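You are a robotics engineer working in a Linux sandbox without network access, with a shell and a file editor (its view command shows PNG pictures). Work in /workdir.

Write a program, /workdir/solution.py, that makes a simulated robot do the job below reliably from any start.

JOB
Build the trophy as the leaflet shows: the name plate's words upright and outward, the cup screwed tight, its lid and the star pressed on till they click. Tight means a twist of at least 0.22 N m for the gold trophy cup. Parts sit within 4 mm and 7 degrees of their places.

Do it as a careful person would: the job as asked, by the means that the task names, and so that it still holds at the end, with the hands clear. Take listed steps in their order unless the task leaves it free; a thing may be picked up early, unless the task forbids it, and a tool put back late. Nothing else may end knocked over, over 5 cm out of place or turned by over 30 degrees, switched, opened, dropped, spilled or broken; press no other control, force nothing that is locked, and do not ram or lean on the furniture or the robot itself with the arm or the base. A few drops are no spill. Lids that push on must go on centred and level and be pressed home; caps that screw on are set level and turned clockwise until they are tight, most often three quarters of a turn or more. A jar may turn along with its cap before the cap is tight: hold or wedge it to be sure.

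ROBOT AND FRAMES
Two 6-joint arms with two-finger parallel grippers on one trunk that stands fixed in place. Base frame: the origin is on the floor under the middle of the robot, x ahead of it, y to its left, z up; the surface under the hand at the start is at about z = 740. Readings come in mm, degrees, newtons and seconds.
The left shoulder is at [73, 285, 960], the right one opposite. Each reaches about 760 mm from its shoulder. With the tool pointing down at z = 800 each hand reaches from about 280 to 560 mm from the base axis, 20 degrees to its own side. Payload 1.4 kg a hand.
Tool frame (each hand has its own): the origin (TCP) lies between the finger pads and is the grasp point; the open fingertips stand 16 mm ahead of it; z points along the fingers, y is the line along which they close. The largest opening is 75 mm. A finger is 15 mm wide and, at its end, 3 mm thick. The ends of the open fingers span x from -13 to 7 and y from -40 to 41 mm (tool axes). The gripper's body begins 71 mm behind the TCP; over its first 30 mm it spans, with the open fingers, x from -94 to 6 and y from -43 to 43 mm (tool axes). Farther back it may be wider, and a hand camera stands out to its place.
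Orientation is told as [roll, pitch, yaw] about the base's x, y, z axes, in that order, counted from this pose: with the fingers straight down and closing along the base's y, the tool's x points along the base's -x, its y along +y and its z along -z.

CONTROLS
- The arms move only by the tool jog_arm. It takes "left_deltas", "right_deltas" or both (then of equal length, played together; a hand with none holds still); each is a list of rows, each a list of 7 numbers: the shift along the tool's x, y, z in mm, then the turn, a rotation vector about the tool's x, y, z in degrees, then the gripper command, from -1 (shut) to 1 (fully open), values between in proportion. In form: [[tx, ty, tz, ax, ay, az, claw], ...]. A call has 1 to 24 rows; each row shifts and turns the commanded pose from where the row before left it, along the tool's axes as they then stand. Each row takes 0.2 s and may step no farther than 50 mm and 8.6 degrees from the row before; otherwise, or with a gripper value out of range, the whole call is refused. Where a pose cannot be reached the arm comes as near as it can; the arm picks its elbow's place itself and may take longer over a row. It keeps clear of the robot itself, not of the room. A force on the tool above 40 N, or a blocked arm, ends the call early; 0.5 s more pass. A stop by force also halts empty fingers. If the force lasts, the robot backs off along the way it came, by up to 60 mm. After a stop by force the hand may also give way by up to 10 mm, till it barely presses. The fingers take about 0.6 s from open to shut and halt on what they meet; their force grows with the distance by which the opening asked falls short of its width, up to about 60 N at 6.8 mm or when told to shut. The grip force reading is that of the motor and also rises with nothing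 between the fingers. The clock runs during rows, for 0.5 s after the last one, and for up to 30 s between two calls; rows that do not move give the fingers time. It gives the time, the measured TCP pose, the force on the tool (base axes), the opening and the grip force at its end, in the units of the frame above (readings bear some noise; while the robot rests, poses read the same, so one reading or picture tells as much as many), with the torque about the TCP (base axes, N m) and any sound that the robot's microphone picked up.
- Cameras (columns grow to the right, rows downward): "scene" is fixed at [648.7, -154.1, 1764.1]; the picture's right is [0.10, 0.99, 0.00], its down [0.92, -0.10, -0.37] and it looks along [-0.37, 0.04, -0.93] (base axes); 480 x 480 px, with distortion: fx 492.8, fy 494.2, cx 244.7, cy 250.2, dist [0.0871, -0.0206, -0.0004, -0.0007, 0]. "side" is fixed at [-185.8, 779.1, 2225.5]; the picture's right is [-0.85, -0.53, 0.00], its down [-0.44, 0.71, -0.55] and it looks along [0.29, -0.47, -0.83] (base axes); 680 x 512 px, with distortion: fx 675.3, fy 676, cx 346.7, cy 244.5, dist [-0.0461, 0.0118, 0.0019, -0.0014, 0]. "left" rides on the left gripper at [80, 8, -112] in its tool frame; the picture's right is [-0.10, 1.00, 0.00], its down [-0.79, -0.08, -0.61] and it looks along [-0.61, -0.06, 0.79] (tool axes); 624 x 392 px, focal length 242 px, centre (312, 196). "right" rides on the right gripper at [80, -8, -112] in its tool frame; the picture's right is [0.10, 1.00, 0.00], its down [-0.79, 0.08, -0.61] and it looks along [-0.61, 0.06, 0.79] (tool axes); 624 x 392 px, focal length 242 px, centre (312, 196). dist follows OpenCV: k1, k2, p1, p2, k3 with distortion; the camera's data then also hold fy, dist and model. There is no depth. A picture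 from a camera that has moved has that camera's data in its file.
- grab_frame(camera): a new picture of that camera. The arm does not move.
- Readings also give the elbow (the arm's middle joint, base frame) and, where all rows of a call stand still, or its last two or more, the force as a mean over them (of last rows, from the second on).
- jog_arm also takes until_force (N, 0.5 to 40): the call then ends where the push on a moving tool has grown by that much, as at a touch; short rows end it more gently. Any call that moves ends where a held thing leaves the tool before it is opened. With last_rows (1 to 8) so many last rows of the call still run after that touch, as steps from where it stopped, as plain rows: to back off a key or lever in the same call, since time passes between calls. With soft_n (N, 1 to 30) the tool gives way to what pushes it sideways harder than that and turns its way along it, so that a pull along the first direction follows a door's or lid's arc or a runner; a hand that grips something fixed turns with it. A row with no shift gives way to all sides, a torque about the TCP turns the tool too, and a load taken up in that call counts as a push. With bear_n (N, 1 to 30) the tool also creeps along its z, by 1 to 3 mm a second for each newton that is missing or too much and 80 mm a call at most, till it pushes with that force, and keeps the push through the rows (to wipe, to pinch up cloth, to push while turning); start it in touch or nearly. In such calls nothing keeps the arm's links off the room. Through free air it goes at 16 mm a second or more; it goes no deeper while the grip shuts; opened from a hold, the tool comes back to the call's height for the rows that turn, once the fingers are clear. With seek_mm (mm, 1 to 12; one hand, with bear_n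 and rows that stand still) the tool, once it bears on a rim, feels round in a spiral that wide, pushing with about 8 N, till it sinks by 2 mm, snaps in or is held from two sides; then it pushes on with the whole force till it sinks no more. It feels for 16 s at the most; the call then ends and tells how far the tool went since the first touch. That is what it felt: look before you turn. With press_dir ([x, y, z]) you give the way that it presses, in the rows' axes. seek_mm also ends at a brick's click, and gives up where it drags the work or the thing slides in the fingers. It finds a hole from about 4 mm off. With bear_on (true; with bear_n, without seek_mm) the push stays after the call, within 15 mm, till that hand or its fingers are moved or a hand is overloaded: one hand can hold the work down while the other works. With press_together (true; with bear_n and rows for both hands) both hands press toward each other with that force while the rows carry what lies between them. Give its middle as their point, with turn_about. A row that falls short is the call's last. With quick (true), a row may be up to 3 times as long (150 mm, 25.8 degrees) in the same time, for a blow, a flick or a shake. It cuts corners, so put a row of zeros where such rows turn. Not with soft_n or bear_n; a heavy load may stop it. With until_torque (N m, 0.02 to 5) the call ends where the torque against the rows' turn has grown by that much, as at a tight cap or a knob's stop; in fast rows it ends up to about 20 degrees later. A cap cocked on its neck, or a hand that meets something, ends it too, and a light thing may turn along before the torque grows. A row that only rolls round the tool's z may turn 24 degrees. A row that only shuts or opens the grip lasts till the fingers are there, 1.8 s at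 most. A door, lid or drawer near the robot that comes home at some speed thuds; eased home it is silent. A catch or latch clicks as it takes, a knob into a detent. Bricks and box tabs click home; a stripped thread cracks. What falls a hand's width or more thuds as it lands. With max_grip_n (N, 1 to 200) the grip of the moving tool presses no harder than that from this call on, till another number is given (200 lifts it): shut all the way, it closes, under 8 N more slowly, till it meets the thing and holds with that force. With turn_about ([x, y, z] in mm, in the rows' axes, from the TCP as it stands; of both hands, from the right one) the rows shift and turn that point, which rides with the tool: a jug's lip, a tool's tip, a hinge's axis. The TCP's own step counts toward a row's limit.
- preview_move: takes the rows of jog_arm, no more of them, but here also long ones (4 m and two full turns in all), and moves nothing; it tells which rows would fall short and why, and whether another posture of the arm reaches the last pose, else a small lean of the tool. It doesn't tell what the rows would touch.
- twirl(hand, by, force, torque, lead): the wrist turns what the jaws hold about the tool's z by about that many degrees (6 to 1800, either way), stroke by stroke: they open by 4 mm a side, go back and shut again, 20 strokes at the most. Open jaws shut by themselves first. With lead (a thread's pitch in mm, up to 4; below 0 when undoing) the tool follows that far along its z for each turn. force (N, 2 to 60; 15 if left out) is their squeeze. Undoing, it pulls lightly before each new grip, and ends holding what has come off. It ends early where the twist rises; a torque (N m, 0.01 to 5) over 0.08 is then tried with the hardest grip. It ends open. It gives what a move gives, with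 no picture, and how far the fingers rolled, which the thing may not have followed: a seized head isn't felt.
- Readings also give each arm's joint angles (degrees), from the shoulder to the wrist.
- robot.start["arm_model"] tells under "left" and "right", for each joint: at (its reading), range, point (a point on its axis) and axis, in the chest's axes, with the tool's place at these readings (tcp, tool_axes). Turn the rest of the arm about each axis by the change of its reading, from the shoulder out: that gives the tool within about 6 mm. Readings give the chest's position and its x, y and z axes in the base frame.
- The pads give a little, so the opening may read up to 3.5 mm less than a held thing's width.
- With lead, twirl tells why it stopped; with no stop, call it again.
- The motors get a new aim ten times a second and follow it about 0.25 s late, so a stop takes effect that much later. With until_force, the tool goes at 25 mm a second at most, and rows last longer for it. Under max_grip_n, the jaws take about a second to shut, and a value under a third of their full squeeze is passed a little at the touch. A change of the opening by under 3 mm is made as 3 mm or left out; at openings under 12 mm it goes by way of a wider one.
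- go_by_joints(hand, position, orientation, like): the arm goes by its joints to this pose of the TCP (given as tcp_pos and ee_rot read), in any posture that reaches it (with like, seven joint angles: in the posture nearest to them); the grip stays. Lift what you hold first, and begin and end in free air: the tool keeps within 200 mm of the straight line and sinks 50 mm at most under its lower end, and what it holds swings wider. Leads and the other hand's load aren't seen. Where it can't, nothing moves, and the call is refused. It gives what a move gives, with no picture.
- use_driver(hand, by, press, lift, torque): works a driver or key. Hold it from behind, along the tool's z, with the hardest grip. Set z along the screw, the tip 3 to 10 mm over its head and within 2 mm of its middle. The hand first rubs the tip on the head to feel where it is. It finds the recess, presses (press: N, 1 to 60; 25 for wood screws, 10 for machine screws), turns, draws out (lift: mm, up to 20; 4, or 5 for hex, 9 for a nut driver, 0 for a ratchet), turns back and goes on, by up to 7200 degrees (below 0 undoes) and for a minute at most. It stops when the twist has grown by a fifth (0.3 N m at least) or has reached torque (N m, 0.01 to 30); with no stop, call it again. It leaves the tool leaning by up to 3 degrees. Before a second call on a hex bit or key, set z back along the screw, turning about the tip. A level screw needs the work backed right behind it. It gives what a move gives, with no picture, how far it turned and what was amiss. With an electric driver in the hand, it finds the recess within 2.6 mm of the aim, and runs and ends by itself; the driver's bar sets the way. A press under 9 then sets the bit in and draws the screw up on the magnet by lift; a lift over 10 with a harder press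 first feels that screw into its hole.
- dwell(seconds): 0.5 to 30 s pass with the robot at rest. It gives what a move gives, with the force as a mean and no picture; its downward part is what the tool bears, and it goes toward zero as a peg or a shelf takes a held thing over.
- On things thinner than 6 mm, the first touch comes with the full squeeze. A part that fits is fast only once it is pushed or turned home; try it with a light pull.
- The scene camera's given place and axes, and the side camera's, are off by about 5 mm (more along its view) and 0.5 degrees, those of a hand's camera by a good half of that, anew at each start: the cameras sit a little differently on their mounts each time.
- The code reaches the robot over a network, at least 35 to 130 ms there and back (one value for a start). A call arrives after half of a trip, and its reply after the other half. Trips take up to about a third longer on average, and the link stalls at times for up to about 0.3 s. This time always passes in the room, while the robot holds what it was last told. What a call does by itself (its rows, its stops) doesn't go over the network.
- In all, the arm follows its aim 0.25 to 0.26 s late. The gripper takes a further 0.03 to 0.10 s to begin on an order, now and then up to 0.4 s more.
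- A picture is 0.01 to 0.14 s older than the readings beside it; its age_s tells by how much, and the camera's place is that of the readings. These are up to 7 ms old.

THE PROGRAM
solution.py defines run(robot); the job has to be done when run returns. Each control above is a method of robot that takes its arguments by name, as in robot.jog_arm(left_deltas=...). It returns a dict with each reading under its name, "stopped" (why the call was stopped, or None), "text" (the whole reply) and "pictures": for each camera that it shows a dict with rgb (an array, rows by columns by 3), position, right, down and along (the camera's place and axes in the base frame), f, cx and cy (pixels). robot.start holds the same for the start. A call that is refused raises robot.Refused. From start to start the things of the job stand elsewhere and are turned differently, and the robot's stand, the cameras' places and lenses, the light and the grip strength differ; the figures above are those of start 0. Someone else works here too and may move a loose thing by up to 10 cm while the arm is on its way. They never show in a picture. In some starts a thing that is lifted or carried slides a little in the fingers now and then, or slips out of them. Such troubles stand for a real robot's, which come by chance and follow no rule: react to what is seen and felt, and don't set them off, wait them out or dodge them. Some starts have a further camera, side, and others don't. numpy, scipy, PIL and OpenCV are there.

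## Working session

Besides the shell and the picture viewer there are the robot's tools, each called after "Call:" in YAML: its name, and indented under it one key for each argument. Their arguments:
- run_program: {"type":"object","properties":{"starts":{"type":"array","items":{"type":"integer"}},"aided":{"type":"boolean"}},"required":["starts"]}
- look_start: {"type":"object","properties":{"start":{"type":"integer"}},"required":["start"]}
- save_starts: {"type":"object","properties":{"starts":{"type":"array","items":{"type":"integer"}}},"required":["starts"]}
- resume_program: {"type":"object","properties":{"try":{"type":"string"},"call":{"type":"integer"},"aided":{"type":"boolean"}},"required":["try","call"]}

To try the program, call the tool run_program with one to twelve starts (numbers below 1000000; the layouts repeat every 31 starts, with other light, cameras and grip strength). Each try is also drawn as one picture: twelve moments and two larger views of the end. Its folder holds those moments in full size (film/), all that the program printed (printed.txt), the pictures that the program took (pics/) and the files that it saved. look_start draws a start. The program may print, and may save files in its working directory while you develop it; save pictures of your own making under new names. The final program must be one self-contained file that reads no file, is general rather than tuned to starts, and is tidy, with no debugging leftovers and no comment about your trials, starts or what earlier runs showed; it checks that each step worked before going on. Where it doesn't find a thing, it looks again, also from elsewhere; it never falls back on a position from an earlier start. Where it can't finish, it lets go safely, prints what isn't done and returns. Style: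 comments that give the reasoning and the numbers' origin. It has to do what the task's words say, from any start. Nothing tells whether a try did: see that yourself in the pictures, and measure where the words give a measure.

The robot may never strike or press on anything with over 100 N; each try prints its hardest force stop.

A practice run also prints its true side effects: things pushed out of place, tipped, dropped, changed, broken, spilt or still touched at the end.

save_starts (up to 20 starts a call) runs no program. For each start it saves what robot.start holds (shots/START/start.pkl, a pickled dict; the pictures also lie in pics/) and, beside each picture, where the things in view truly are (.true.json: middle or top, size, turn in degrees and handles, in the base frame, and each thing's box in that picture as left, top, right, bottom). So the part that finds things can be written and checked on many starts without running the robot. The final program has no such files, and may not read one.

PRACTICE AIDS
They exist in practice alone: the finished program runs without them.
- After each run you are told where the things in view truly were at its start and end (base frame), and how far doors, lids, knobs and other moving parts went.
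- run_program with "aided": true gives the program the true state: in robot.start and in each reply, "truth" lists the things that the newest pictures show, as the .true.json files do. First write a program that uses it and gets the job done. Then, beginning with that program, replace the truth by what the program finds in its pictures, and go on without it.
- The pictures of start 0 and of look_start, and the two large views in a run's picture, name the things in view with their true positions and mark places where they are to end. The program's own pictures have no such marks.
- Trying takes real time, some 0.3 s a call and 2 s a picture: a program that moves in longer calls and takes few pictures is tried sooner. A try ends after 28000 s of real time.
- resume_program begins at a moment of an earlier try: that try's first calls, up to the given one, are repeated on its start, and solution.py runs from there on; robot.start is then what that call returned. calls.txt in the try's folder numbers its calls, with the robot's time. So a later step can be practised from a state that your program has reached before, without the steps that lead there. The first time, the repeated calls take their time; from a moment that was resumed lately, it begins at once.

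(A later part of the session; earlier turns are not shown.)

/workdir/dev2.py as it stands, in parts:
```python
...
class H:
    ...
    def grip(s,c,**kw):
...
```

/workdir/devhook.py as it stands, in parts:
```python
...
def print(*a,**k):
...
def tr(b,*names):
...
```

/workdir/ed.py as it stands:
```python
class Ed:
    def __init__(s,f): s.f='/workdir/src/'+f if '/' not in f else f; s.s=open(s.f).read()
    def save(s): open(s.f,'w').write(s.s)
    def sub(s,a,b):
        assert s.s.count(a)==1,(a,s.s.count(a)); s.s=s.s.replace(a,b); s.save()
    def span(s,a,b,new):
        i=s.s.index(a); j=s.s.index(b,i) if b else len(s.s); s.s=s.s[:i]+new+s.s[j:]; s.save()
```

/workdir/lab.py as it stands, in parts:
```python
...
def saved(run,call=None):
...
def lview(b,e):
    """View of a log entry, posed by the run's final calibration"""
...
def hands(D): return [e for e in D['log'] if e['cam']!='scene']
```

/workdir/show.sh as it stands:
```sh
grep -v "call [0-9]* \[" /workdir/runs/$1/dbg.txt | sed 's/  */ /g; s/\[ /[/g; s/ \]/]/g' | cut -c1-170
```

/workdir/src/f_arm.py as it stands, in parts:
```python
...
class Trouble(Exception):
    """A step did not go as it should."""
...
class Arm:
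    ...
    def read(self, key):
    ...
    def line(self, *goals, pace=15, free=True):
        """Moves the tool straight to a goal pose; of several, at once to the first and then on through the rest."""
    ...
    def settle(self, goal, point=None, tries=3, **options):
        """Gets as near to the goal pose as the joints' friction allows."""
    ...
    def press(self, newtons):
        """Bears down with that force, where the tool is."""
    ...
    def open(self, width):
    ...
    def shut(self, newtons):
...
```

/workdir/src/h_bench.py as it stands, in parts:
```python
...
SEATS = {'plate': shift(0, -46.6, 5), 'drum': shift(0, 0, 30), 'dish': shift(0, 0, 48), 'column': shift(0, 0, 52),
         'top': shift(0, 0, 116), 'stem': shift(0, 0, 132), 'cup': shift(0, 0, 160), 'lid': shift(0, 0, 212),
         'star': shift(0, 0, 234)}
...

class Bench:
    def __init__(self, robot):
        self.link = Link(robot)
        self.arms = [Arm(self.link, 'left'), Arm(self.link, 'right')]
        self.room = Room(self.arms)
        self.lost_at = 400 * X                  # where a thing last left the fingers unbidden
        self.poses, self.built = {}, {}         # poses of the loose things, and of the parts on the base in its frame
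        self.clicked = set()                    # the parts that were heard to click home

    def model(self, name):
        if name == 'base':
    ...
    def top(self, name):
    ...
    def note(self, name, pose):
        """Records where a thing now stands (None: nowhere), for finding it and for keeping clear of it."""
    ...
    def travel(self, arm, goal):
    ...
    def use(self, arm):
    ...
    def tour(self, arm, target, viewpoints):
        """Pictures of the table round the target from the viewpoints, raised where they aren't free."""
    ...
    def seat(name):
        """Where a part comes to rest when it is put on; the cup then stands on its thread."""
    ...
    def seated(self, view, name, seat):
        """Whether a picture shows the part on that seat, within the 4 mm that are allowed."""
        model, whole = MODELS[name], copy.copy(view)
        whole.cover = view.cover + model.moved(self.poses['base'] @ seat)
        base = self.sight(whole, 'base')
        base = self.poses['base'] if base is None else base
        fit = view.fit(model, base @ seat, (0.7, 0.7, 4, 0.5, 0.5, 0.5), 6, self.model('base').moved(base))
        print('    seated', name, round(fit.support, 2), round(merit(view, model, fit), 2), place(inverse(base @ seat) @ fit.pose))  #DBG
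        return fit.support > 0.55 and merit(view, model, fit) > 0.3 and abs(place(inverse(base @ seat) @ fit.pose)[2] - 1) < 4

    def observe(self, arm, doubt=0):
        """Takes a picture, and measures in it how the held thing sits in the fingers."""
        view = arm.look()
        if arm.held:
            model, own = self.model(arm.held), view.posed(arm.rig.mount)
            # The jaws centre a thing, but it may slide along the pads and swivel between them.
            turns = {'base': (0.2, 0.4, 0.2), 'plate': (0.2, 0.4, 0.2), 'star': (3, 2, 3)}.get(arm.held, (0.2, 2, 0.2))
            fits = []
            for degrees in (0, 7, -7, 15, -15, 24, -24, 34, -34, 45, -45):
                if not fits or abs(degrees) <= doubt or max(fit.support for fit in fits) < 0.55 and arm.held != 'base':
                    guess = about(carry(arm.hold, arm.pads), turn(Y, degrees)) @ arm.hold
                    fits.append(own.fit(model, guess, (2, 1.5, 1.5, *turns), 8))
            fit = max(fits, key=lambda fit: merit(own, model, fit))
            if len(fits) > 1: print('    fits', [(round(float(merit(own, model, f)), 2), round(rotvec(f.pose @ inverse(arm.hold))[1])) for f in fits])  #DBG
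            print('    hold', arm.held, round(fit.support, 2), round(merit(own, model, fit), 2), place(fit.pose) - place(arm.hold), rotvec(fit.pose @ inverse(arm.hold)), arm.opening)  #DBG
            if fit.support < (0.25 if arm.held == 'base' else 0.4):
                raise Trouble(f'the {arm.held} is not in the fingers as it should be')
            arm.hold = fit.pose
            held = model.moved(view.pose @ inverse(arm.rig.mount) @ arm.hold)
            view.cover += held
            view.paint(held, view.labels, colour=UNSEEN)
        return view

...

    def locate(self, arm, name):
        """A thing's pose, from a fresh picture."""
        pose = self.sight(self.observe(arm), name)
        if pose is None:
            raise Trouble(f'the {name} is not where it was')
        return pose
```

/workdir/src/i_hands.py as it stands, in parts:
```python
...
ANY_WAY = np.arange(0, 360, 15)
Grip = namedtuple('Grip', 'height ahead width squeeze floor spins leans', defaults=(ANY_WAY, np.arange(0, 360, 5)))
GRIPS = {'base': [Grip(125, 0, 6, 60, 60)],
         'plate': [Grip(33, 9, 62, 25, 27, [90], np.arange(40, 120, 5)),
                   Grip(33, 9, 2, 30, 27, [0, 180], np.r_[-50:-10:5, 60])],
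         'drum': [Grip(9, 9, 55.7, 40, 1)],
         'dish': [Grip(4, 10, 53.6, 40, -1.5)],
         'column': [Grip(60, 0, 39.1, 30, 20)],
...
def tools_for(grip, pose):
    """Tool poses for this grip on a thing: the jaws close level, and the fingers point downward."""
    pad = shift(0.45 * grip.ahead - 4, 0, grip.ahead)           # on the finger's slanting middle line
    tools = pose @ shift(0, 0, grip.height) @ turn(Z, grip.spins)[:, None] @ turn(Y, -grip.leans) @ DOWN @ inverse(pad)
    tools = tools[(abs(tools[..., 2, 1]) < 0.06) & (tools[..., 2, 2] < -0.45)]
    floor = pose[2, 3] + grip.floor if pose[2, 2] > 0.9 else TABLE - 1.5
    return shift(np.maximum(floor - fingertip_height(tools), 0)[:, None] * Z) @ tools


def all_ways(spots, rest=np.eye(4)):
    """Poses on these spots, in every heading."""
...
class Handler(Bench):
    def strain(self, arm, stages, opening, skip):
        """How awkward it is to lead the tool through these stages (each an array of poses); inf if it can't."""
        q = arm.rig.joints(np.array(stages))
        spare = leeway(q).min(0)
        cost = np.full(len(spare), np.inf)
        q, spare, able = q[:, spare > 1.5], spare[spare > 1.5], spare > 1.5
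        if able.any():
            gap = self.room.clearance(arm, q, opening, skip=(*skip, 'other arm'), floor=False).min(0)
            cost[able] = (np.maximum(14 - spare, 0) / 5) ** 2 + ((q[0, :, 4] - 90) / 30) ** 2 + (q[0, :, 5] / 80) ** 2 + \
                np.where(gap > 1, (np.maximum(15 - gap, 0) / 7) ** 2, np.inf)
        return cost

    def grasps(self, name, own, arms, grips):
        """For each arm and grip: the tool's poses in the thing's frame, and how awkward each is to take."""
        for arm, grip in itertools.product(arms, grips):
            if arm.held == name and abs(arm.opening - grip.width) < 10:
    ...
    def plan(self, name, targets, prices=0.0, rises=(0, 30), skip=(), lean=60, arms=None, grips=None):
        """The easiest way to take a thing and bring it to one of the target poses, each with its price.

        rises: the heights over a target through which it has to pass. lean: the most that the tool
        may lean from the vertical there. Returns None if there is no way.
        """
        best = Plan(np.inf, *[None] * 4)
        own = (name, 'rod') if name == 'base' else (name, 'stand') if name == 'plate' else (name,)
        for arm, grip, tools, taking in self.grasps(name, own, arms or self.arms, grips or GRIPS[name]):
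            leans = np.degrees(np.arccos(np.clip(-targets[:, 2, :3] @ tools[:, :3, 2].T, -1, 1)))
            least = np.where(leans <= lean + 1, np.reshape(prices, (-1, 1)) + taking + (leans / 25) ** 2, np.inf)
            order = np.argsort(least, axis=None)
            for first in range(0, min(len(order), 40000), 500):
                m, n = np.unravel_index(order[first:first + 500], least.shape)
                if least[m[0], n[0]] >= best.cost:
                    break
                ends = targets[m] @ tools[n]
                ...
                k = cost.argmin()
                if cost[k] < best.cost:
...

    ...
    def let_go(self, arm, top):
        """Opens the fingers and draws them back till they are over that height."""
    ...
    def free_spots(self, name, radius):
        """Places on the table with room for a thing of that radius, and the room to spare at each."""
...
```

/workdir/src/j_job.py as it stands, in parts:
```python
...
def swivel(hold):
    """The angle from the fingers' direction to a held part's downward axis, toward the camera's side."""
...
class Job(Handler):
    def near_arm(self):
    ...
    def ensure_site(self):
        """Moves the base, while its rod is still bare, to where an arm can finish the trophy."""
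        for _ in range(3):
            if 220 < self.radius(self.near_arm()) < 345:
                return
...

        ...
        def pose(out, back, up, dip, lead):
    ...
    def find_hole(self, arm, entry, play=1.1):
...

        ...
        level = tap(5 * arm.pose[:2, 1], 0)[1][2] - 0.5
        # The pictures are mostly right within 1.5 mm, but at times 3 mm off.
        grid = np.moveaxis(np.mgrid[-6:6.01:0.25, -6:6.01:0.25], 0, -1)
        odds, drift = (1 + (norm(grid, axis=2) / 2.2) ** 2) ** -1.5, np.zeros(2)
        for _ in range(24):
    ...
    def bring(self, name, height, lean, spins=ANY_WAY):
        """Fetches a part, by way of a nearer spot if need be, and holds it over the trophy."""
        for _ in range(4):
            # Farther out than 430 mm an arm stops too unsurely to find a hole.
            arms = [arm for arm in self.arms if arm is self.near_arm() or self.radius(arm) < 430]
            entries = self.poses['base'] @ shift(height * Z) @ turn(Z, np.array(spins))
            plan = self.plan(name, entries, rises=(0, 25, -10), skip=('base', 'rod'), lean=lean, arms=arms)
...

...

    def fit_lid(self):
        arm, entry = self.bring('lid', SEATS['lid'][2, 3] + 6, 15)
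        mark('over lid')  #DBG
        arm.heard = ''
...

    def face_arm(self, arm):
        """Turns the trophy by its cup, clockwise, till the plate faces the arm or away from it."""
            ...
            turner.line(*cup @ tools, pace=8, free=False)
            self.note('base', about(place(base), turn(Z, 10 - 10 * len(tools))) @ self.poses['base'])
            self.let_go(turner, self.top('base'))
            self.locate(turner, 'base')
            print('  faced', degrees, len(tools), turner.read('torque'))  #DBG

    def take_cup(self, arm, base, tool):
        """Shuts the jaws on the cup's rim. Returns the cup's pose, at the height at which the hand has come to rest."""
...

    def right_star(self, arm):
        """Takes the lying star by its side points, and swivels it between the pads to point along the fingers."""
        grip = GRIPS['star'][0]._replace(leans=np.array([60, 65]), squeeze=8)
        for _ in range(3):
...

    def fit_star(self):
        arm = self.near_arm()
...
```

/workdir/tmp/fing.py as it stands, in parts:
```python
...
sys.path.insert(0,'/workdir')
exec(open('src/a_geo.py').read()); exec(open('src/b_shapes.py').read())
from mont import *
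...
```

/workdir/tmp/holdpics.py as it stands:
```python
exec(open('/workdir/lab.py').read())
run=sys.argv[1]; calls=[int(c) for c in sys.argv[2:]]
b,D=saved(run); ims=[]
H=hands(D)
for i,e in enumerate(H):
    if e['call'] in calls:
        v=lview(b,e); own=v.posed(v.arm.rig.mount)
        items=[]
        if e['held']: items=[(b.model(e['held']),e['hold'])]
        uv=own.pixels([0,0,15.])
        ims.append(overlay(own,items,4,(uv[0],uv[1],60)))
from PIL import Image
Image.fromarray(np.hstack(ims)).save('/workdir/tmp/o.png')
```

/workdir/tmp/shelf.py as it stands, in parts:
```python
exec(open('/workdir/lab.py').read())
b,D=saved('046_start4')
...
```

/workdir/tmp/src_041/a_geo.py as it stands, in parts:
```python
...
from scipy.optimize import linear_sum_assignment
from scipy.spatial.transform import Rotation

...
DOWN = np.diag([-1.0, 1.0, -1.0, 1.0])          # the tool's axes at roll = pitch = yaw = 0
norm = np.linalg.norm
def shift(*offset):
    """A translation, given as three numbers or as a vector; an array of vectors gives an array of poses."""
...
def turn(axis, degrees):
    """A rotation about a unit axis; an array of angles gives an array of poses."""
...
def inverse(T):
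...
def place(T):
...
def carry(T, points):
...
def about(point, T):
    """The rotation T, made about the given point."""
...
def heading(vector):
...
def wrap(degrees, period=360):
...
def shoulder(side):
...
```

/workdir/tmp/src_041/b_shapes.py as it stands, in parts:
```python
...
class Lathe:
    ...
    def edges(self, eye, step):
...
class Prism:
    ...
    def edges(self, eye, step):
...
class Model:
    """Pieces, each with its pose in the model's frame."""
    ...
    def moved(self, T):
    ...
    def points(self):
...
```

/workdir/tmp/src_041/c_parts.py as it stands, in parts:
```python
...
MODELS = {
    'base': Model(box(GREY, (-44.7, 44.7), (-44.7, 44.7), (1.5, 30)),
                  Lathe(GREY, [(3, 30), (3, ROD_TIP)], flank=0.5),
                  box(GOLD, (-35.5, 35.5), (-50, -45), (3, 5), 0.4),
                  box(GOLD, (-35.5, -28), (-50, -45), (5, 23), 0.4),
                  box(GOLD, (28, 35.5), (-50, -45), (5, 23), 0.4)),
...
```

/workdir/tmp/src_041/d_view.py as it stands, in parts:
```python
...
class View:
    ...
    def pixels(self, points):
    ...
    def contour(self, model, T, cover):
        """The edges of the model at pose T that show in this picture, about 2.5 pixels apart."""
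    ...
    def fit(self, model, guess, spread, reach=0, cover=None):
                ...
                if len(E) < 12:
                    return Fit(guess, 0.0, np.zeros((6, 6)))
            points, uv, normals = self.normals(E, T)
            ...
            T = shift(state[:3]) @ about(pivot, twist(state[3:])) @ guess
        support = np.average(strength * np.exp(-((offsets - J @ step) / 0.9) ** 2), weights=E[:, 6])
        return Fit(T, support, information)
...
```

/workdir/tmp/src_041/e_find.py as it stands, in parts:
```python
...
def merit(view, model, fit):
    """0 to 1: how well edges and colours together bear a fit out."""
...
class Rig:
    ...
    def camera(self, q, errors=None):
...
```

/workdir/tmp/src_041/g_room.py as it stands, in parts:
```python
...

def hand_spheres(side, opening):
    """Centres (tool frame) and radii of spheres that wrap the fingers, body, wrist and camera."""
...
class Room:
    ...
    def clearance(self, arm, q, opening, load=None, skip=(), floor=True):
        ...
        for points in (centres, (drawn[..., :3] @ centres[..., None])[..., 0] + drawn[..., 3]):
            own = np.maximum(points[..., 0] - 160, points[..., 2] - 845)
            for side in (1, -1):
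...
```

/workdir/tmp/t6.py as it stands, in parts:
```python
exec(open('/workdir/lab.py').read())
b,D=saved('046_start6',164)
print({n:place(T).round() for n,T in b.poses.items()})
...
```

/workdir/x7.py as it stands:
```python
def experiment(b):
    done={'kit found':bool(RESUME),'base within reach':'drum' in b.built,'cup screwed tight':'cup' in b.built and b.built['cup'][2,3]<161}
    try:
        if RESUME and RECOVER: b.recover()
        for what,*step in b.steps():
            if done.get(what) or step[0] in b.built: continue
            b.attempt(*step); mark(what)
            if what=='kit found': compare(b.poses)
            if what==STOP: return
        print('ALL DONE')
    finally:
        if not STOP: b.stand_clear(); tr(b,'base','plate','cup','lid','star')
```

```bash
cd /workdir && cp -r src tmp/src_046 && sed -n 1,58p src/a_geo.py && cat > tmp/e1.py <<'E'
from ed import Ed
d=Ed('d_view.py')
d.sub("return Fit(guess, 0.0, np.zeros((6, 6)))","return Fit(guess, np.zeros((6, 6)), np.zeros((1, 2)), np.ones(1), np.zeros(1))")
d.span("        support = np.average(strength","XXXX" if 0 else None,'''        return Fit(T, information, uv, E[:, 6], strength * np.exp(-((offsets - J @ step) / 0.9) ** 2))


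class Fit:
    """A fitted pose, its information matrix, and for each edge point: pixel, weight, and agreement from 0 to 1."""

    def __init__(self, pose, information, pixels, weights, agreement):
        self.pose, self.information = pose, information
        self.pixels, self.weights, self.agreement = pixels, weights, agreement
        self.support = np.average(agreement, weights=weights)
''')
h=Ed('h_bench.py')
h.sub('''

class Bench:''','''# Viewpoints that show a trophy's foot from both sides.
FOOT_VIEWS = [(38, 250, 990, 0, 0, 25), (0, 190, 1040, 0, 0, 0), (-38, 250, 990, 0, 0, -25)]


class Bench:''')
h.span("        fit = view.fit(model, base @ seat, (0.7","    def observe",'''        trophy = self.model('base')
        fit = view.fit(model, base @ seat, (0.7, 0.7, 4, 0.5, 0.5, 0.5), 6, trophy.moved(base))
        # Edges that the trophy has without the part prove nothing: the lid's rim looks like the cup's.
        anyway = view.pixels(carry(base, view.contour(trophy, base, view.cover)[:, :3]))
        weights = fit.weights * (cdist(fit.pixels, anyway).min(1, initial=99) > 3)
        support = weights @ fit.agreement / max(weights.sum(), 12)
        print('    seated', name, round(fit.support, 2), round(support, 2), round(weights.sum()), round(merit(view, model, fit), 2), place(inverse(base @ seat) @ fit.pose))  #DBG
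        return support > 0.5 and merit(view, model, fit) > 0.2 and abs(place(inverse(base @ seat) @ fit.pose)[2] - 1) < 4

''')
h.sub('''    def locate(self, arm, name):''','''    def read_heading(self, arm):
        """Finds afresh which way the trophy faces. Only its foot tells: the rest looks alike from all sides."""
        foot = MODELS['base'] + MODELS['plate'].moved(SEATS['plate'])
        stack = Model(*self.model('base').pieces[len(foot.pieces):])
        headings, evidence = np.arange(0, 360, 0.5), []
        self.use(arm)
        for view in self.tour(arm, place(self.poses['base']), FOOT_VIEWS):
            if (base := self.sight(view, 'base')) is not None:
                fits = [view.fit(foot, base @ turn(Z, a), (1.5, 1.5, 1.5, 0.15, 0.15, 8), 0, stack.moved(base))
                        for a in range(0, 360, 10)]
                # By chance, marble and shadows bear out about 0.3 of the edges.
                evidence.append(np.max([max(fit.weights @ (fit.agreement - 0.3), 0) *
                                        np.exp(-(wrap(headings - heading(fit.pose[:3, 0])) / 4) ** 2) for fit in fits], 0))
                print('    foot', [(round(float(headings[k])), round(evidence[-1][k])) for k in range(720) if evidence[-1][k] > max(1, evidence[-1][k - 1], evidence[-1][(k + 1) % 720])])  #DBG
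        if len(evidence) < 2:
            raise Trouble('the base is not where it was')
        self.note('base', shift(place(self.poses['base'])) @ turn(Z, headings[np.sum(evidence, 0).argmax()]))
        print('  heading', wrap(heading(self.poses['base'][:3, 0]))); tr(self, 'base')  #DBG

    def locate(self, arm, name):''')
g=Ed('g_room.py')
g.sub("own = np.maximum(points[..., 0] - 160, points[..., 2] - 845)","own = np.maximum(points[..., 0] - SHELF[0], points[..., 2] - SHELF[2])")
g.sub('''def hand_spheres(''','''SHELF = np.array([158.0, 0, 865])                # the upper front edge of the robot's own shelf, from its pictures


def hand_spheres(''')
i=Ed('i_hands.py')
i.sub('''                np.where(gap > 1, (np.maximum(15 - gap, 0) / 7) ** 2, np.inf)
''','''                np.where(gap > 1, (np.maximum(15 - gap, 0) / 7) ** 2, np.inf)
            # The robot's shelf shouldn't come between the camera and what the fingers hold.
            eye, aim = (place(np.array(stages)[:, able] @ T) for T in (arm.rig.mount, shift(25 * Z)))
            share = np.clip((eye - SHELF)[..., 2] / np.maximum(eye - aim, 1)[..., 2], 0, 1)
            cost[able] += (np.maximum(SHELF[0] + 20 - (eye[..., 0] + share * (aim - eye)[..., 0]).min(0), 0) / 8) ** 2
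''')
i.sub('''            least = np.where(leans <= lean + 1, np.reshape''','''            # A first sieve: the wrist can't be farther from the shoulder than the arm is long.
            spans = cdist(carry(inverse(targets), shoulder(arm.side)), place(tools @ shift(-44, 0, -240)))
            least = np.where((leans <= lean + 1) & (spans < 545), np.reshape''')
Ed('a_geo.py').sub("from scipy.spatial.transform","from scipy.spatial.distance import cdist\nfrom scipy.spatial.transform")
j=Ed('j_job.py')
j.sub('''        # The pictures are mostly right within 1.5 mm, but at times 3 mm off.
''','''        # A picture errs mostly along its line of sight, so that height also tells where the hole is;
        # what is left is mostly within 1.5 mm, but at times 3 mm.
        sight = place(entry) - place(arm.rig.camera(arm.q))
''')
j.sub("(1 + (norm(grid, axis=2) / 2.2) ** 2) ** -1.5, np.zeros(2)","(1 + (norm(grid - 0.8 * level * sight[:2] / sight[2], axis=2) / 2.2) ** 2) ** -1.5, np.zeros(2)")
j.sub('''        for _ in range(4):
            base = self.poses['base']
''','''        for _ in range(4):
            self.read_heading(arm)
            base = self.poses['base']
''')
j.span("            self.note('base', about(place(base), turn(Z, 10 - 10","    def take_cup",'''            self.let_go(turner, self.top('base'))
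        raise Trouble('the trophy does not turn')

''')
j.sub('''    def fit_lid(self):
''','''    def fit_lid(self):
        self.face_arm(self.near_arm())
''')
j.sub("._replace(leans=np.array([60, 65]), squeeze=8)","._replace(leans=np.array([60, 65]))")
j.span("        for _ in range(3):\n            if 8 < swivel","    def fit_star",'''        for _ in range(5):
            if 8 < swivel(arm.hold) < 21:
                arm.shut(60)
                return
            self.vault(arm, place(plan.target), 14)
        raise Trouble('the star does not swivel')

    def vault(self, arm, spot, wanted):
        """Stands the star on its peg, eases the grip, and swings the hand over it till it has that swivel."""
        frame = shift(spot) @ turn(Z, heading(spot - shoulder(arm.side)))

        def tool(lean, slant):
            """The tool's pose when it leans outward by lean, and the star by slant."""
            return frame @ turn(Y, -slant) @ shift(arm.pads) @ turn(Y, slant - lean) @ DOWN @ shift(-carry(arm.hold, arm.pads))

        # The peg would slip at a slant of 17 degrees; at 12, the push helps to turn the star the right way.
        # The camera would meet the table at a lean of 61.
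        helpful = 12 * np.sign(swivel(arm.hold) - wanted)
        lean = min(swivel(arm.hold) + helpful, 56)
        self.travel(arm, shift(20 * Z) @ tool(lean, lean - swivel(arm.hold)))
        self.observe(arm)
        slant = lean - swivel(arm.hold)
        arm.settle(shift(8 * Z) @ tool(lean, slant), tries=1)
        arm.line(shift(-2 * Z) @ tool(lean, slant), pace=3, free=False)
        arm.press(6)
        arm.shut(8)
        peg = carry(inverse(frame), place(arm.pose @ arm.hold))
        frame = frame @ shift(peg[0], 0, 0)
        print('    pressed', peg, swivel(arm.hold), carry(arm.hold, arm.pads), arm.hold[:3, 0], arm.force, arm.read('gripper_force'))  #DBG
        arm.line(tool(lean, slant), *(tool(a, helpful) for a in np.linspace(lean, wanted + helpful, 9)), pace=4, free=False)
        # The hand trails under the load, so the slant that it has come to is read and made good.
        end = tool(wanted + helpful, helpful)
        lag = carry(inverse(frame) @ arm.pose @ arm.hold, arm.pads) - carry(inverse(frame) @ end @ arm.hold, arm.pads)
        print('    swung', lag, arm.force)  #DBG
        arm.line(frame @ shift(-0.7 * lag[0] * X) @ inverse(frame) @ end, pace=3, free=False)
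        print('    trimmed', carry(inverse(frame) @ arm.pose @ arm.hold, arm.pads), arm.force)  #DBG
        arm.shut(GRIPS['star'][0].squeeze)
        arm.press(0)
        arm.hold = about(carry(arm.hold, arm.pads), turn(Y, wanted - swivel(arm.hold))) @ arm.hold
        arm.line(shift(30 * Z) @ arm.pose)
        self.observe(arm, 15)
        print('    swivel', swivel(arm.hold), carry(arm.hold, arm.pads), arm.hold[:3, 0], arm.opening)  #DBG

''')
E
PYTHONPATH=. python tmp/e1.py && cat > tmp/t7.py <<'E'
exec(open('/workdir/lab.py').read())
b,D=saved('046_start6',164)
import time; t=time.time()
spots,spare=b.free_spots('dish',32); near=b.near_arm()
prices=((norm((spots - shoulder(near.side))[:, :2], axis=1) - 400) / 50) ** 2 + (np.maximum(80 - spare, 0) / 20) ** 2
p=b.plan('dish',all_ways(spots),np.repeat(prices,24)); print(p.cost,p.arm.name,place(p.target),time.time()-t)
# seated: all recorded moments at which a part was (not) on its seat
for run in ['046_start%d'%k for k in (1,2,3,4,5,6)]:
    b,D=saved(run); L=open(f'runs/{run}/dbg.txt').read().split('\n'); print(run)
    want={}
    for l in L:
        w=l.split()
        if len(w)>2 and w[1]=='seated': want[int(w[0][1:-1])]=w[2]
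    n=0
    for e in hands(D):
        if e['call'] in want and 'base' in e['poses'] and n<12:
            n+=1
            v=lview(b,e); b.built=dict(e['built']); b.poses={}
            for k,T in e['poses'].items(): b.note(k,T)
            import io,contextlib; s=io.StringIO()
            with contextlib.redirect_stdout(s): r=b.seated(v,want[e['call']],b.seat(want[e['call']]))
            print('  ',e['call'],s.getvalue().split('seated')[1].strip(),r)
E
python tmp/t7.py
```

```text
import copy
import itertools
from collections import namedtuple
from functools import cached_property

import cv2
import numpy as np
from scipy.optimize import linear_sum_assignment
from scipy.spatial.transform import Rotation

# ---------------------------------------------------------------------------------------------
# Geometry. Poses are 4 x 4 matrices; lengths are in mm, angles in degrees.
# ---------------------------------------------------------------------------------------------

TABLE = 740.0                                   # height of the work top, from the job sheet
X, Y, Z = np.eye(3)
DOWN = np.diag([-1.0, 1.0, -1.0, 1.0])          # the tool's axes at roll = pitch = yaw = 0
norm = np.linalg.norm


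def shift(*offset):
    """A translation, given as three numbers or as a vector; an array of vectors gives an array of poses."""
    offset = np.asarray(offset[0] if len(offset) == 1 else offset, float)
    T = np.tile(np.eye(4), (*offset.shape[:-1], 1, 1))
    T[..., :3, 3] = offset
    return T


def turn(axis, degrees):
    """A rotation about a unit axis; an array of angles gives an array of poses."""
    a = np.radians(degrees)[..., None, None]
    K = np.zeros((4, 4))
    K[:3, :3] = np.cross(np.eye(3), axis)
    return np.eye(4) + np.sin(a) * K + (1 - np.cos(a)) * (K @ K)


def twist(vector):
    """The rotation with this rotation vector."""
    T = np.eye(4)
    T[:3, :3] = Rotation.from_rotvec(vector, degrees=True).as_matrix()
    return T


def rotvec(T):
    return Rotation.from_matrix(T[..., :3, :3]).as_rotvec(degrees=True)


def inverse(T):
    return np.linalg.inv(T)


def place(T):
    return T[..., :3, 3]


def carry(T, points):
    return np.asarray(points, float) @ T[:3, :3].T + place(T)
Traceback (most recent call last):
  File "/workdir/tmp/t7.py", line 6, in <module>
    p=b.plan('dish',all_ways(spots),np.repeat(prices,24)); print(p.cost,p.arm.name,place(p.target),time.time()-t)
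  File "/workdir/src/i_hands.py", line 92, in plan
    spans = cdist(carry(inverse(targets), shoulder(arm.side)), place(tools @ shift(-44, 0, -240)))
                  ~~~~~^^^^^^^^^^^^^^^^^^^^^^^^^^^^^^^^^^^^^^
  File "/workdir/src/a_geo.py", line 58, in carry
    return np.asarray(points, float) @ T[:3, :3].T + place(T)
           ~~~~~~~~~~~~~~~~~~~~~~~~~~~~~~~~~~~~~~~~^~~~~~~~~~
ValueError: operands could not be broadcast together with shapes (4,3) (26688,3) 
```

```bash
cd /workdir && python - <<'E'
from ed import Ed
Ed('i_hands.py').sub("cdist(carry(inverse(targets), shoulder(arm.side)), ","cdist(place(inverse(targets) @ shift(shoulder(arm.side))), ")
E
python tmp/t7.py | cut -c1-80 | paste -sd' ' | sed 's/046_start/\n046_start/g; s/  */ /g; s/\[[^]]*\]//g'
```

```text
2.515265264693849 right  0.39682912826538086 
046_start1 102 plate 0.83 0.83 61 0.38  True 142 drum 0.91 0.91 88 0.81  True 383 dish 0.78 0.75 77 0.8  True 423 column 0.81 0.94 50 0.68  True 451 top 0.78 0.79 51 0.82  True 482 stem 0.8 0.78 70 0.81  True 524 cup 0.88 0.92 200 0.9  True 705 lid 0.82 0.79 32 0.83  True 797 star 0.71 0.72 89 0.64  True 
046_start2 88 plate 0.87 0.0 0 0.54  False 167 drum 0.87 0.87 90 0.79  True 213 dish 0.63 0.65 68 0.72  True 244 column 0.64 0.74 62 0.63  True 278 top 0.84 0.95 51 0.85  True 312 stem 0.74 0.8 72 0.77  True 349 cup 0.81 0.83 202 0.86  True 548 lid 0.79 0.85 45 0.81  True 656 star 0.6 0.61 89 0.57  True 
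046_start3 107 plate 0.84 0.85 57 0.63  True 176 drum 0.96 0.96 91 0.84  True 209 dish 0.84 0.86 70 0.84  True 267 column 0.82 0.84 75 0.72  True 300 top 0.89 0.89 49 0.86  True 354 stem 0.85 0.84 84 0.84  True 394 cup 0.91 0.93 202 0.91  True 595 lid 0.9 0.91 61 0.89  True 682 star 0.1 0.0 92 0.15  False 684 star 0.06 0.0 124 0.12  False 686 star 0.24 0.19 117 0.28  False 689 star 0.34 0.37 12 0.0  False 
046_start4 107 plate 0.72 0.68 57 0.38  True 146 drum 0.93 0.93 92 0.83  True 180 dish 0.83 0.82 70 0.83  True 235 column 0.84 0.91 40 0.7  True 266 top 0.77 0.81 48 0.81  True 321 stem 0.8 0.78 79 0.8  True 351 cup 0.88 0.91 199 0.89  True 521 lid 0.22 0.27 68 0.42  False 
046_start5 104 plate 0.91 0.93 58 0.6  True 138 drum 0.94 0.94 90 0.82  True 173 dish 0.83 0.81 74 0.83  True 230 column 0.82 0.85 66 0.7  True 263 top 0.89 0.89 55 0.84  True 313 stem 0.86 0.86 80 0.84  True 370 cup 0.89 0.92 200 0.91  True 548 lid 0.9 0.92 38 0.86  True 646 star 0.72 0.72 84 0.65  True 
046_start6 119 plate 0.68 0.64 54 0.29  True 128 plate 0.96 0.99 16 0.78  True 163 drum 0.94 0.95 89 0.82  True
```

```bash
cd /workdir && python - <<'E'
from ed import Ed
Ed('h_bench.py').sub("support = weights @ fit.agreement / max(weights.sum(), 12)","support = (weights @ fit.agreement + 10 * fit.support) / (weights.sum() + 10)")
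E
python build.py x7.py 046_start3 541
```

```text
(no output)
```

Call:
resume_program:
  try: "046_start3"
  call: 541
  aided: true

```text
start 3: the program ran to its end; ended at 1447 s after 344 calls; force stops 0; side effects: none; picture: runs/047_start3/film.png
truly, at the start (base frame, mm): trophy base middle [511.0, 77.0, 824.0], turned 71.0 degrees; silver name plate middle [656.0, 66.0, 763.0], turned -67.0 degrees; white marble drum middle [535.0, -41.0, 749.0], turned 146.0 degrees; gold column dish middle [569.0, -242.0, 746.0], turned -12.0 degrees; blue column middle [426.0, 220.0, 775.0], turned 158.0 degrees; silver column top middle [546.0, -432.0, 748.0], turned -72.0 degrees; gold cup stem middle [417.0, 288.0, 754.0], turned 175.0 degrees; gold trophy cup middle [409.0, -118.0, 769.0], turned 80.0 degrees; gold cup lid middle [653.0, -246.0, 755.0], turned 17.0 degrees; red star middle [501.0, 229.0, 746.0], turned -135.0 degrees
truly, at the end (base frame, mm): trophy base middle [398.0, -307.0, 824.0], turned -115.0 degrees; silver name plate middle [357.0, -288.0, 764.0], turned -115.0 degrees; white marble drum middle [400.0, -308.0, 779.0], turned 90.0 degrees; gold column dish middle [400.0, -307.0, 794.0], turned -53.0 degrees; blue column middle [400.0, -307.0, 827.0], turned 45.0 degrees; silver column top middle [401.0, -308.0, 864.0], turned -88.0 degrees; gold cup stem middle [401.0, -308.0, 885.0], turned 76.0 degrees; gold trophy cup middle [400.0, -308.0, 928.0], turned -178.0 degrees; gold cup lid middle [400.0, -308.0, 967.0], turned 27.0 degrees; red star middle [400.0, -308.0, 998.0], turned -116.0 degrees
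Mishap: the star does not swivel.
Mishap: the right arm stopped: stopped in row 12 (right hand): the held thing left the tool; the commanded pose is now the measured one.
Mishap: the right arm stopped: stopped in row 5 (right hand): the held thing left the tool; the commanded pose is now the measured one.
ALL DONE
```

```bash
cd /workdir && ./show.sh 047_start3 | grep -v "sight\|truth base.*|\|tap\|fits\|hold star\|press \|seated star 0.[0-3]" | cut -c1-200 | head -75
```

```text
[543] foot [(65, 29), (78, 7), (84, 7), (153, 20), (155, 23), (164, 4), (176, 3), (245, 44), (254, 17), (265, 4), (335, 32), (344, 12), (355, 6)]
[546] foot [(58, 10), (66, 50), (148, 13), (156, 56), (229, 4), (237, 22), (245, 65), (250, 29), (306, 3), (316, 8), (327, 11), (334, 32), (339, 16)]
[546] heading -115.0
[547] truth base [398.0, -307.0, 824.0] y-115 t0
[547] move lid right 1.5 [420. -120. 740.] 29.999999999999996 29.999999999999996
[556] shut lid 14.3 [0.77 0.25 -0.75] [0.04 -0.56 0.41]
[558] hold lid 0.84 0.9 [-1.36 -0.11 0.5] [0.07 0.57 -0.04] 14.3
[561] hold lid 0.85 0.91 [0.03 0.05 -0.08] [0.04 -0.04 -0.02] 14.3
[567] bring lid right 0.4 15 343
[576] shut lid 14.0 [0.91 0.52 -0.74] [0.03 -0.21 0.29]
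[578] hold lid 0.91 0.91 [-0.17 0.06 -0.05] [-0. 0.04 0.] 14.0
[581] hold lid 0.92 0.89 [-1.06 -0.07 0.46] [0.02 -3.32 -0.] 13.8
[584] hold lid 0.91 0.88 [-0.13 0.02 0.06] [-0. -0.27 0.] 13.8
[584] -- over lid call 584 clock 964.5 cpu 8
[592] deeper [0.3 0.41 -3.95] [1.7 -0.1 2.2]
[600] seated lid 0.86 0.87 74 0.87 [-0.24 -0.03 2.21]
[600] -- lid pressed on call 600 clock 983.9 cpu 9
[602] foot [(66, 28), (78, 9), (84, 3), (155, 26), (158, 19), (228, 1), (240, 18), (245, 46), (256, 15), (335, 34), (346, 10), (354, 2)]
[605] foot [(58, 9), (64, 41), (138, 2), (148, 18), (154, 46), (158, 31), (229, 4), (238, 23), (245, 69), (252, 28), (265, 4), (317, 9), (328, 17), (334, 32), (342, 15)]
[605] heading -115.0
[606] truth base [398.0, -307.0, 824.0] y-115 t0
[606] move star left 0.9 [408. -128.91 747.9] -164.53445508054014 85.00000000000001
[616] shut star 35.4 [-1.75 0.15 3.69] [-0.19 -0.27 0.95]
[627] vault 6.154072334341913 [500. -140. 740.] 59.99999999999999
[640] shut star 34.8 [-0.94 -1.31 5.34] [-0.28 0.63 1.05]
[642] -- fetched call 642 clock 1058.9 cpu 15
[650] pressed [-0.24 -2.26 -1.93] 57.80522127183642 [-2.73 0.06 12.34] [0.06 1. 0.03] [0.36 0.12 4.25] 11.9
[651] swung [3.78 0.49 -1.25] [-0.8 0. 3.6]
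[652] trimmed [-4.92 0.74 34.4] [2.5 0.8 2.5]
[656] swivel 23.148080547598685 [-3.35 -0.04 10.96] [0.04 1. 0.08] 34.8
[663] pressed [0.66 -3.31 -0.23] 23.274162421014324 [-3.25 -0.06 10.83] [0.04 1. 0.08] [1.01 0.42 5.5] 11.3
[664] swung [4.59 -0.3 0.01] [-1.4 -0.4 4.5]
[665] trimmed [-3.9 -0.09 35.87] [2.5 1. 3.9]
[669] swivel 22.57610198625387 [-3.03 -0.05 10.51] [0.04 1. 0.08] 34.8
[676] pressed [0.15 -3.62 -0.07] 22.743119005334563 [-3.03 -0.07 10.54] [0.04 1. 0.08] [0.02 0.46 5.06] 11.7
[677] swung [4.25 -0.78 0.39] [-1. -0.8 5.7]
[678] trimmed [-3.67 -0.32 36.01] [2.6 -0.4 2.4]
[682] swivel 22.500415229395802 [-2.95 -0.06 10.39] [0.04 1. 0.08] 34.8
[689] pressed [-0.95 -3.98 0.08] 22.612003480300228 [-2.95 -0.08 10.4] [0.04 1. 0.08] [0.45 0.26 5.49] 11.5
[690] swung [4.25 -0.67 0.3] [-1.4 -0.1 5.5]
[691] trimmed [-4.02 -0.59 35.82] [1.9 0.6 4.2]
[695] swivel 23.139832741209293 [-2.82 -0.1 10.14] [0.04 1. 0.08] 34.8
[701] pressed [-1.25 -3.01 -0.3] 23.499317021570693 [-2.92 -0.11 10.31] [0.04 1. 0.08] [0.32 0.59 5.81] 11.6
[702] swung [4.73 -0.41 0.54] [-0.4 0.1 6.1]
[703] trimmed [-3.9 -0.42 36.2] [3. 1. 2.8]
[707] swivel 22.38498043995924 [-2.85 -0.09 10.14] [0.04 1. 0.08] 34.8
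[707] Mishap: the star does not swivel.
[707] fit_star>right_star
[708] -- mishap call 708 clock 1149.8 cpu 17
[715] Mishap: the right arm stopped: stopped in row 12 (right hand): the held thing left the tool; the commanded pose is now the measured one.
[715] recover>retreat>toward>line>_traced>follow>send
[716] -- mishap call 716 clock 1159.0 cpu 17
[728] stock ['star'] {'star': array([508.55, 23.41, 747.9])}
[730] foot [(66, 29), (76, 6), (84, 11), (155, 21), (158, 14), (174, 4), (221, 1), (240, 15), (245, 47), (255, 14), (264, 10), (336, 31), (346, 11), (354, 7)]
[733] foot [(58, 10), (65, 44), (149, 21), (155, 49), (238, 23), (245, 67), (250, 30), (264, 1), (309, 2), (316, 5), (327, 14), (335, 39), (342, 14)]
[733] heading -115.0
[734] truth base [398.0, -307.0, 824.0] y-115 t0
[734] move star left 0.8 [408. -128.91 747.9] -164.53445508054014 85.00000000000001
[745] shut star 35.6 [-0.55 0.17 4.19] [-0.16 0.16 0.69]
[755] vault 6.156486315727662 [500. -140. 740.] 59.999999999999986
[768] shut star 34.8 [0.22 -0.43 6.32] [0.2 0.22 0.16]
[770] -- fetched call 770 clock 1252.1 cpu 26
[777] pressed [1.27 -3.41 -2.28] 58.87860599776119 [-3.46 0.01 12.08] [0.07 1. 0.05] [0.01 0.18 4.97] 11.3
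[778] swung [6.37 0.7 -1.03] [-1.3 0.1 6.4]
[780] Mishap: the right arm stopped: stopped in row 5 (right hand): the held thing left the tool; the commanded pose is now the measured one.
[780] fit_star>right_star>vault>line>_traced>follow>send
[781] -- mishap call 781 clock 1276.3 cpu 27
[796] stock ['star'] {'star': array([512.74, -160.1 , 747.9])}
[798] foot [(65, 30), (79, 9), (85, 3), (152, 19), (156, 23), (160, 16), (228, 1), (246, 47), (257, 14), (264, 4), (319, 1), (335, 33), (348, 11), (356, 3)]
[801] foot [(58, 7), (65, 44), (148, 17), (155, 49), (230, 5), (238, 21), (245, 65), (254, 13), (306, 5), (317, 7), (328, 14), (335, 36), (342, 10)]
[801] heading -114.50000000000001
[802] truth base [398.0, -307.0, 824.0] y-115 t0
[802] move star right 2.1 [378.62 -78.96 747.9] 45.46554491945988 100.0
[812] shut star 35.4 [-2.38 -0.65 4.56] [0.09 0.44 1.32]
[824] vault 6.281962565126137 [500. -140. 740.] 59.99999999999999
```

```bash
cd /workdir && for r in 038_start8 043_start8 041_start0; do echo $r; grep -B4 -A2 "left the tool" runs/$r/dbg.txt | cut -c1-130 | head -8; done; grep -n "^7\(0[3-9]\|1[0-5]\)\|^ *7\(0[3-9]\|1[0-5]\)" runs/047_start3/calls.txt | cut -c1-200; head -3 runs/047_start3/calls.txt | cut -c1-200; ./show.sh 047_start3 | awk -F'[][]' '$2>=824' | grep "pressed\|swung\|trimmed\|swivel\|tap\|seated\|shut"; python tmp/holdpics.py 047_start3 707 776 772 773 774 775 642
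```

```text
038_start8
[579]   truth lid [312.0, -160.0, 967.0] y37 t0 | base [311.0, -158.0, 824.0] y-156 t0
[579] -- lid call 579 clock 969.5 cpu 18
[579]   bring star right 8.5 59.99999999999999
[582]     sight star 0.81 0.79 [-1.34  6.35  0.45] [ 0.    0.   -0.22]
[587]    call 587 ['stopped in row 1 (right hand): the held thing left the tool; the commanded pose is now the measured one']
[588] Mishap: the right arm stopped: stopped in row 1 (right hand): the held thing left the tool; the commanded pose is now the me
[588]  place_star>bring>fetch>close_on>shut>send
[595]     stock ['base', 'stand', 'star'] {}
043_start8
[674]     down [ 2.83 -0.65  1.63] [-0.6 -0.6  2.6]
[675]   truth star [542.0, -404.0, 764.0] y78 t11
[676]     pressed [-4.82 -1.2  -5.58] [ 0.38 -0.96  3.14] [-0.24  1.26 -0.63]
[677]   truth star [538.0, -405.0, 764.0] y75 t20
[678]    call 678 ['stopped in row 6 (right hand): the held thing left the tool; the commanded pose is now the measured one']
[679]  Traceback (most recent call last):
  File "solution.py", line 1972, in run
--
041_start0
[599]     hold star 0.69 0.73 [-0.15 -0.02  0.55] [0.   0.83 0.03] 35.0
[605]     sight star 0.74 0.75 [-0.04  1.67  0.52] [-0.02  0.    1.29]
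[605]   bring star left 16.8 59.99999999999999
[608]     sight star 0.66 0.68 [ 3.66 -1.44  0.86] [-0.02  0.02 -0.22]
[614]    call 614 ['stopped in row 3 (left hand): the held thing left the tool; the commanded pose is now the measured one']
[615] Mishap: the left arm stopped: stopped in row 3 (left hand): the held thing left the tool; the commanded pose is now the meas
[615]  place_star>bring>fetch>close_on>shut>send
[625]     sight base 0.72 0.68 [ 0.53 -0.8   2.52] [ 0.15  0.15 -0.18]
703:703 1146.0 s jog_arm
704:704 1147.1 s jog_arm
705:705 1148.4 s jog_arm
706:706 1149.8 s jog_arm
707:707 1149.8 s grab_frame
708:708 1150.1 s grab_frame
709:709 1150.8 s go_by_joints
710:710 1152.0 s jog_arm
711:711 1153.3 s jog_arm
712:712 1154.2 s jog_arm
713:713 1155.0 s go_by_joints
714:714 1158.2 s jog_arm
715:715 1159.0 s go_by_joints
1 0.8 s go_by_joints
2 1.7 s jog_arm
3 2.4 s go_by_joints
[835] shut star 34.8 [-1.07 0.73 4.98] [-0. 0.7 0.]
[844] pressed [-0.04 0.02 -2.44] 58.61875745729081 [-2.3 0.03 12.5] [-0.01 1. -0.01] [-0.22 -0.42 5.06] 11.4
[845] swung [0.04 0.04 -2.5] [-1.7 -1.3 4.2]
[846] trimmed [-7.23 0.16 33.04] [1.5 1.5 3.8]
[850] swivel 15.267924242982074 [-2.89 -0.03 9.71] [-0.01 1. -0.02] 34.8
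[862] tap [2.05 4.56] [2.09 4.42 4.23] [3.15 5.6 0.57] [1.1 -0.2 3.]
[865] tap [0. 0.] [-0.28 0.06 3.72] [0.58 0.63 -0.1] [-0.1 0.5 3.2]
[867] tap [-0.67 -0.94] [-0.32 -0.78 4.63] [1.36 -0.12 0.01] [-1.7 -0.1 4.6]
[871] tap [-2.23 -0.63] [-1.9 -0.45 4.35] [-0.74 -0.57 -3.08] [-0.6 0.6 1.4]
[877] seated star 0.76 0.74 86 0.69 [0.23 -0.12 -0.2]
[877] -- star pressed on call 877 clock 1438.7 cpu 39
```

View /workdir/tmp/o.png

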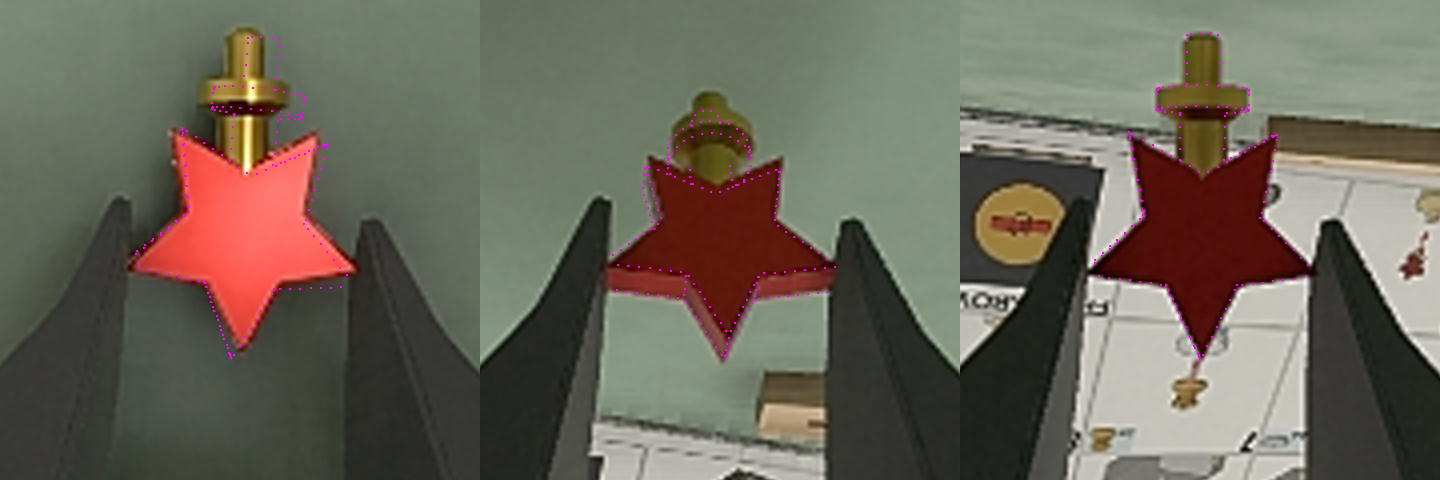

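```bash
cd /workdir && python - <<'E'
from ed import Ed
i=Ed('i_hands.py')
i.sub("'height ahead width squeeze floor spins leans', defaults=(ANY_WAY, np.arange(0, 360, 5)))","'height ahead width squeeze floor spins leans aside', defaults=(ANY_WAY, np.arange(0, 360, 5), 0))")
i.sub("pad = shift(0.45 * grip.ahead - 4, 0, grip.ahead)           # on the finger's slanting middle line","pad = shift(0.45 * grip.ahead - 4 + grip.aside, 0, grip.ahead)      # from the finger's slanting middle line")
j=Ed('j_job.py')
j.sub("        grip = GRIPS['star'][0]._replace(leans=np.array([60, 65]))","        # The push on the peg will send the points toward the pads' far edge, so they start near the other.\n        grip = GRIPS['star'][0]._replace(leans=np.array([60, 65]), ahead=8, aside=3.5)")
j.sub('''        for _ in range(5):
            if 8 < swivel(arm.hold) < 21:
                arm.shut(60)
                return
            self.vault(arm, place(plan.target), 14)
''','''        aim = 12
        for _ in range(5):
            if 8 < swivel(arm.hold) < 21:
                arm.shut(60)
                return
            self.vault(arm, place(plan.target), aim)
            aim = np.clip(aim + 14 - swivel(arm.hold), 5, 18)
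''')
E
python build.py x7.py
```

```text
(no output)
```

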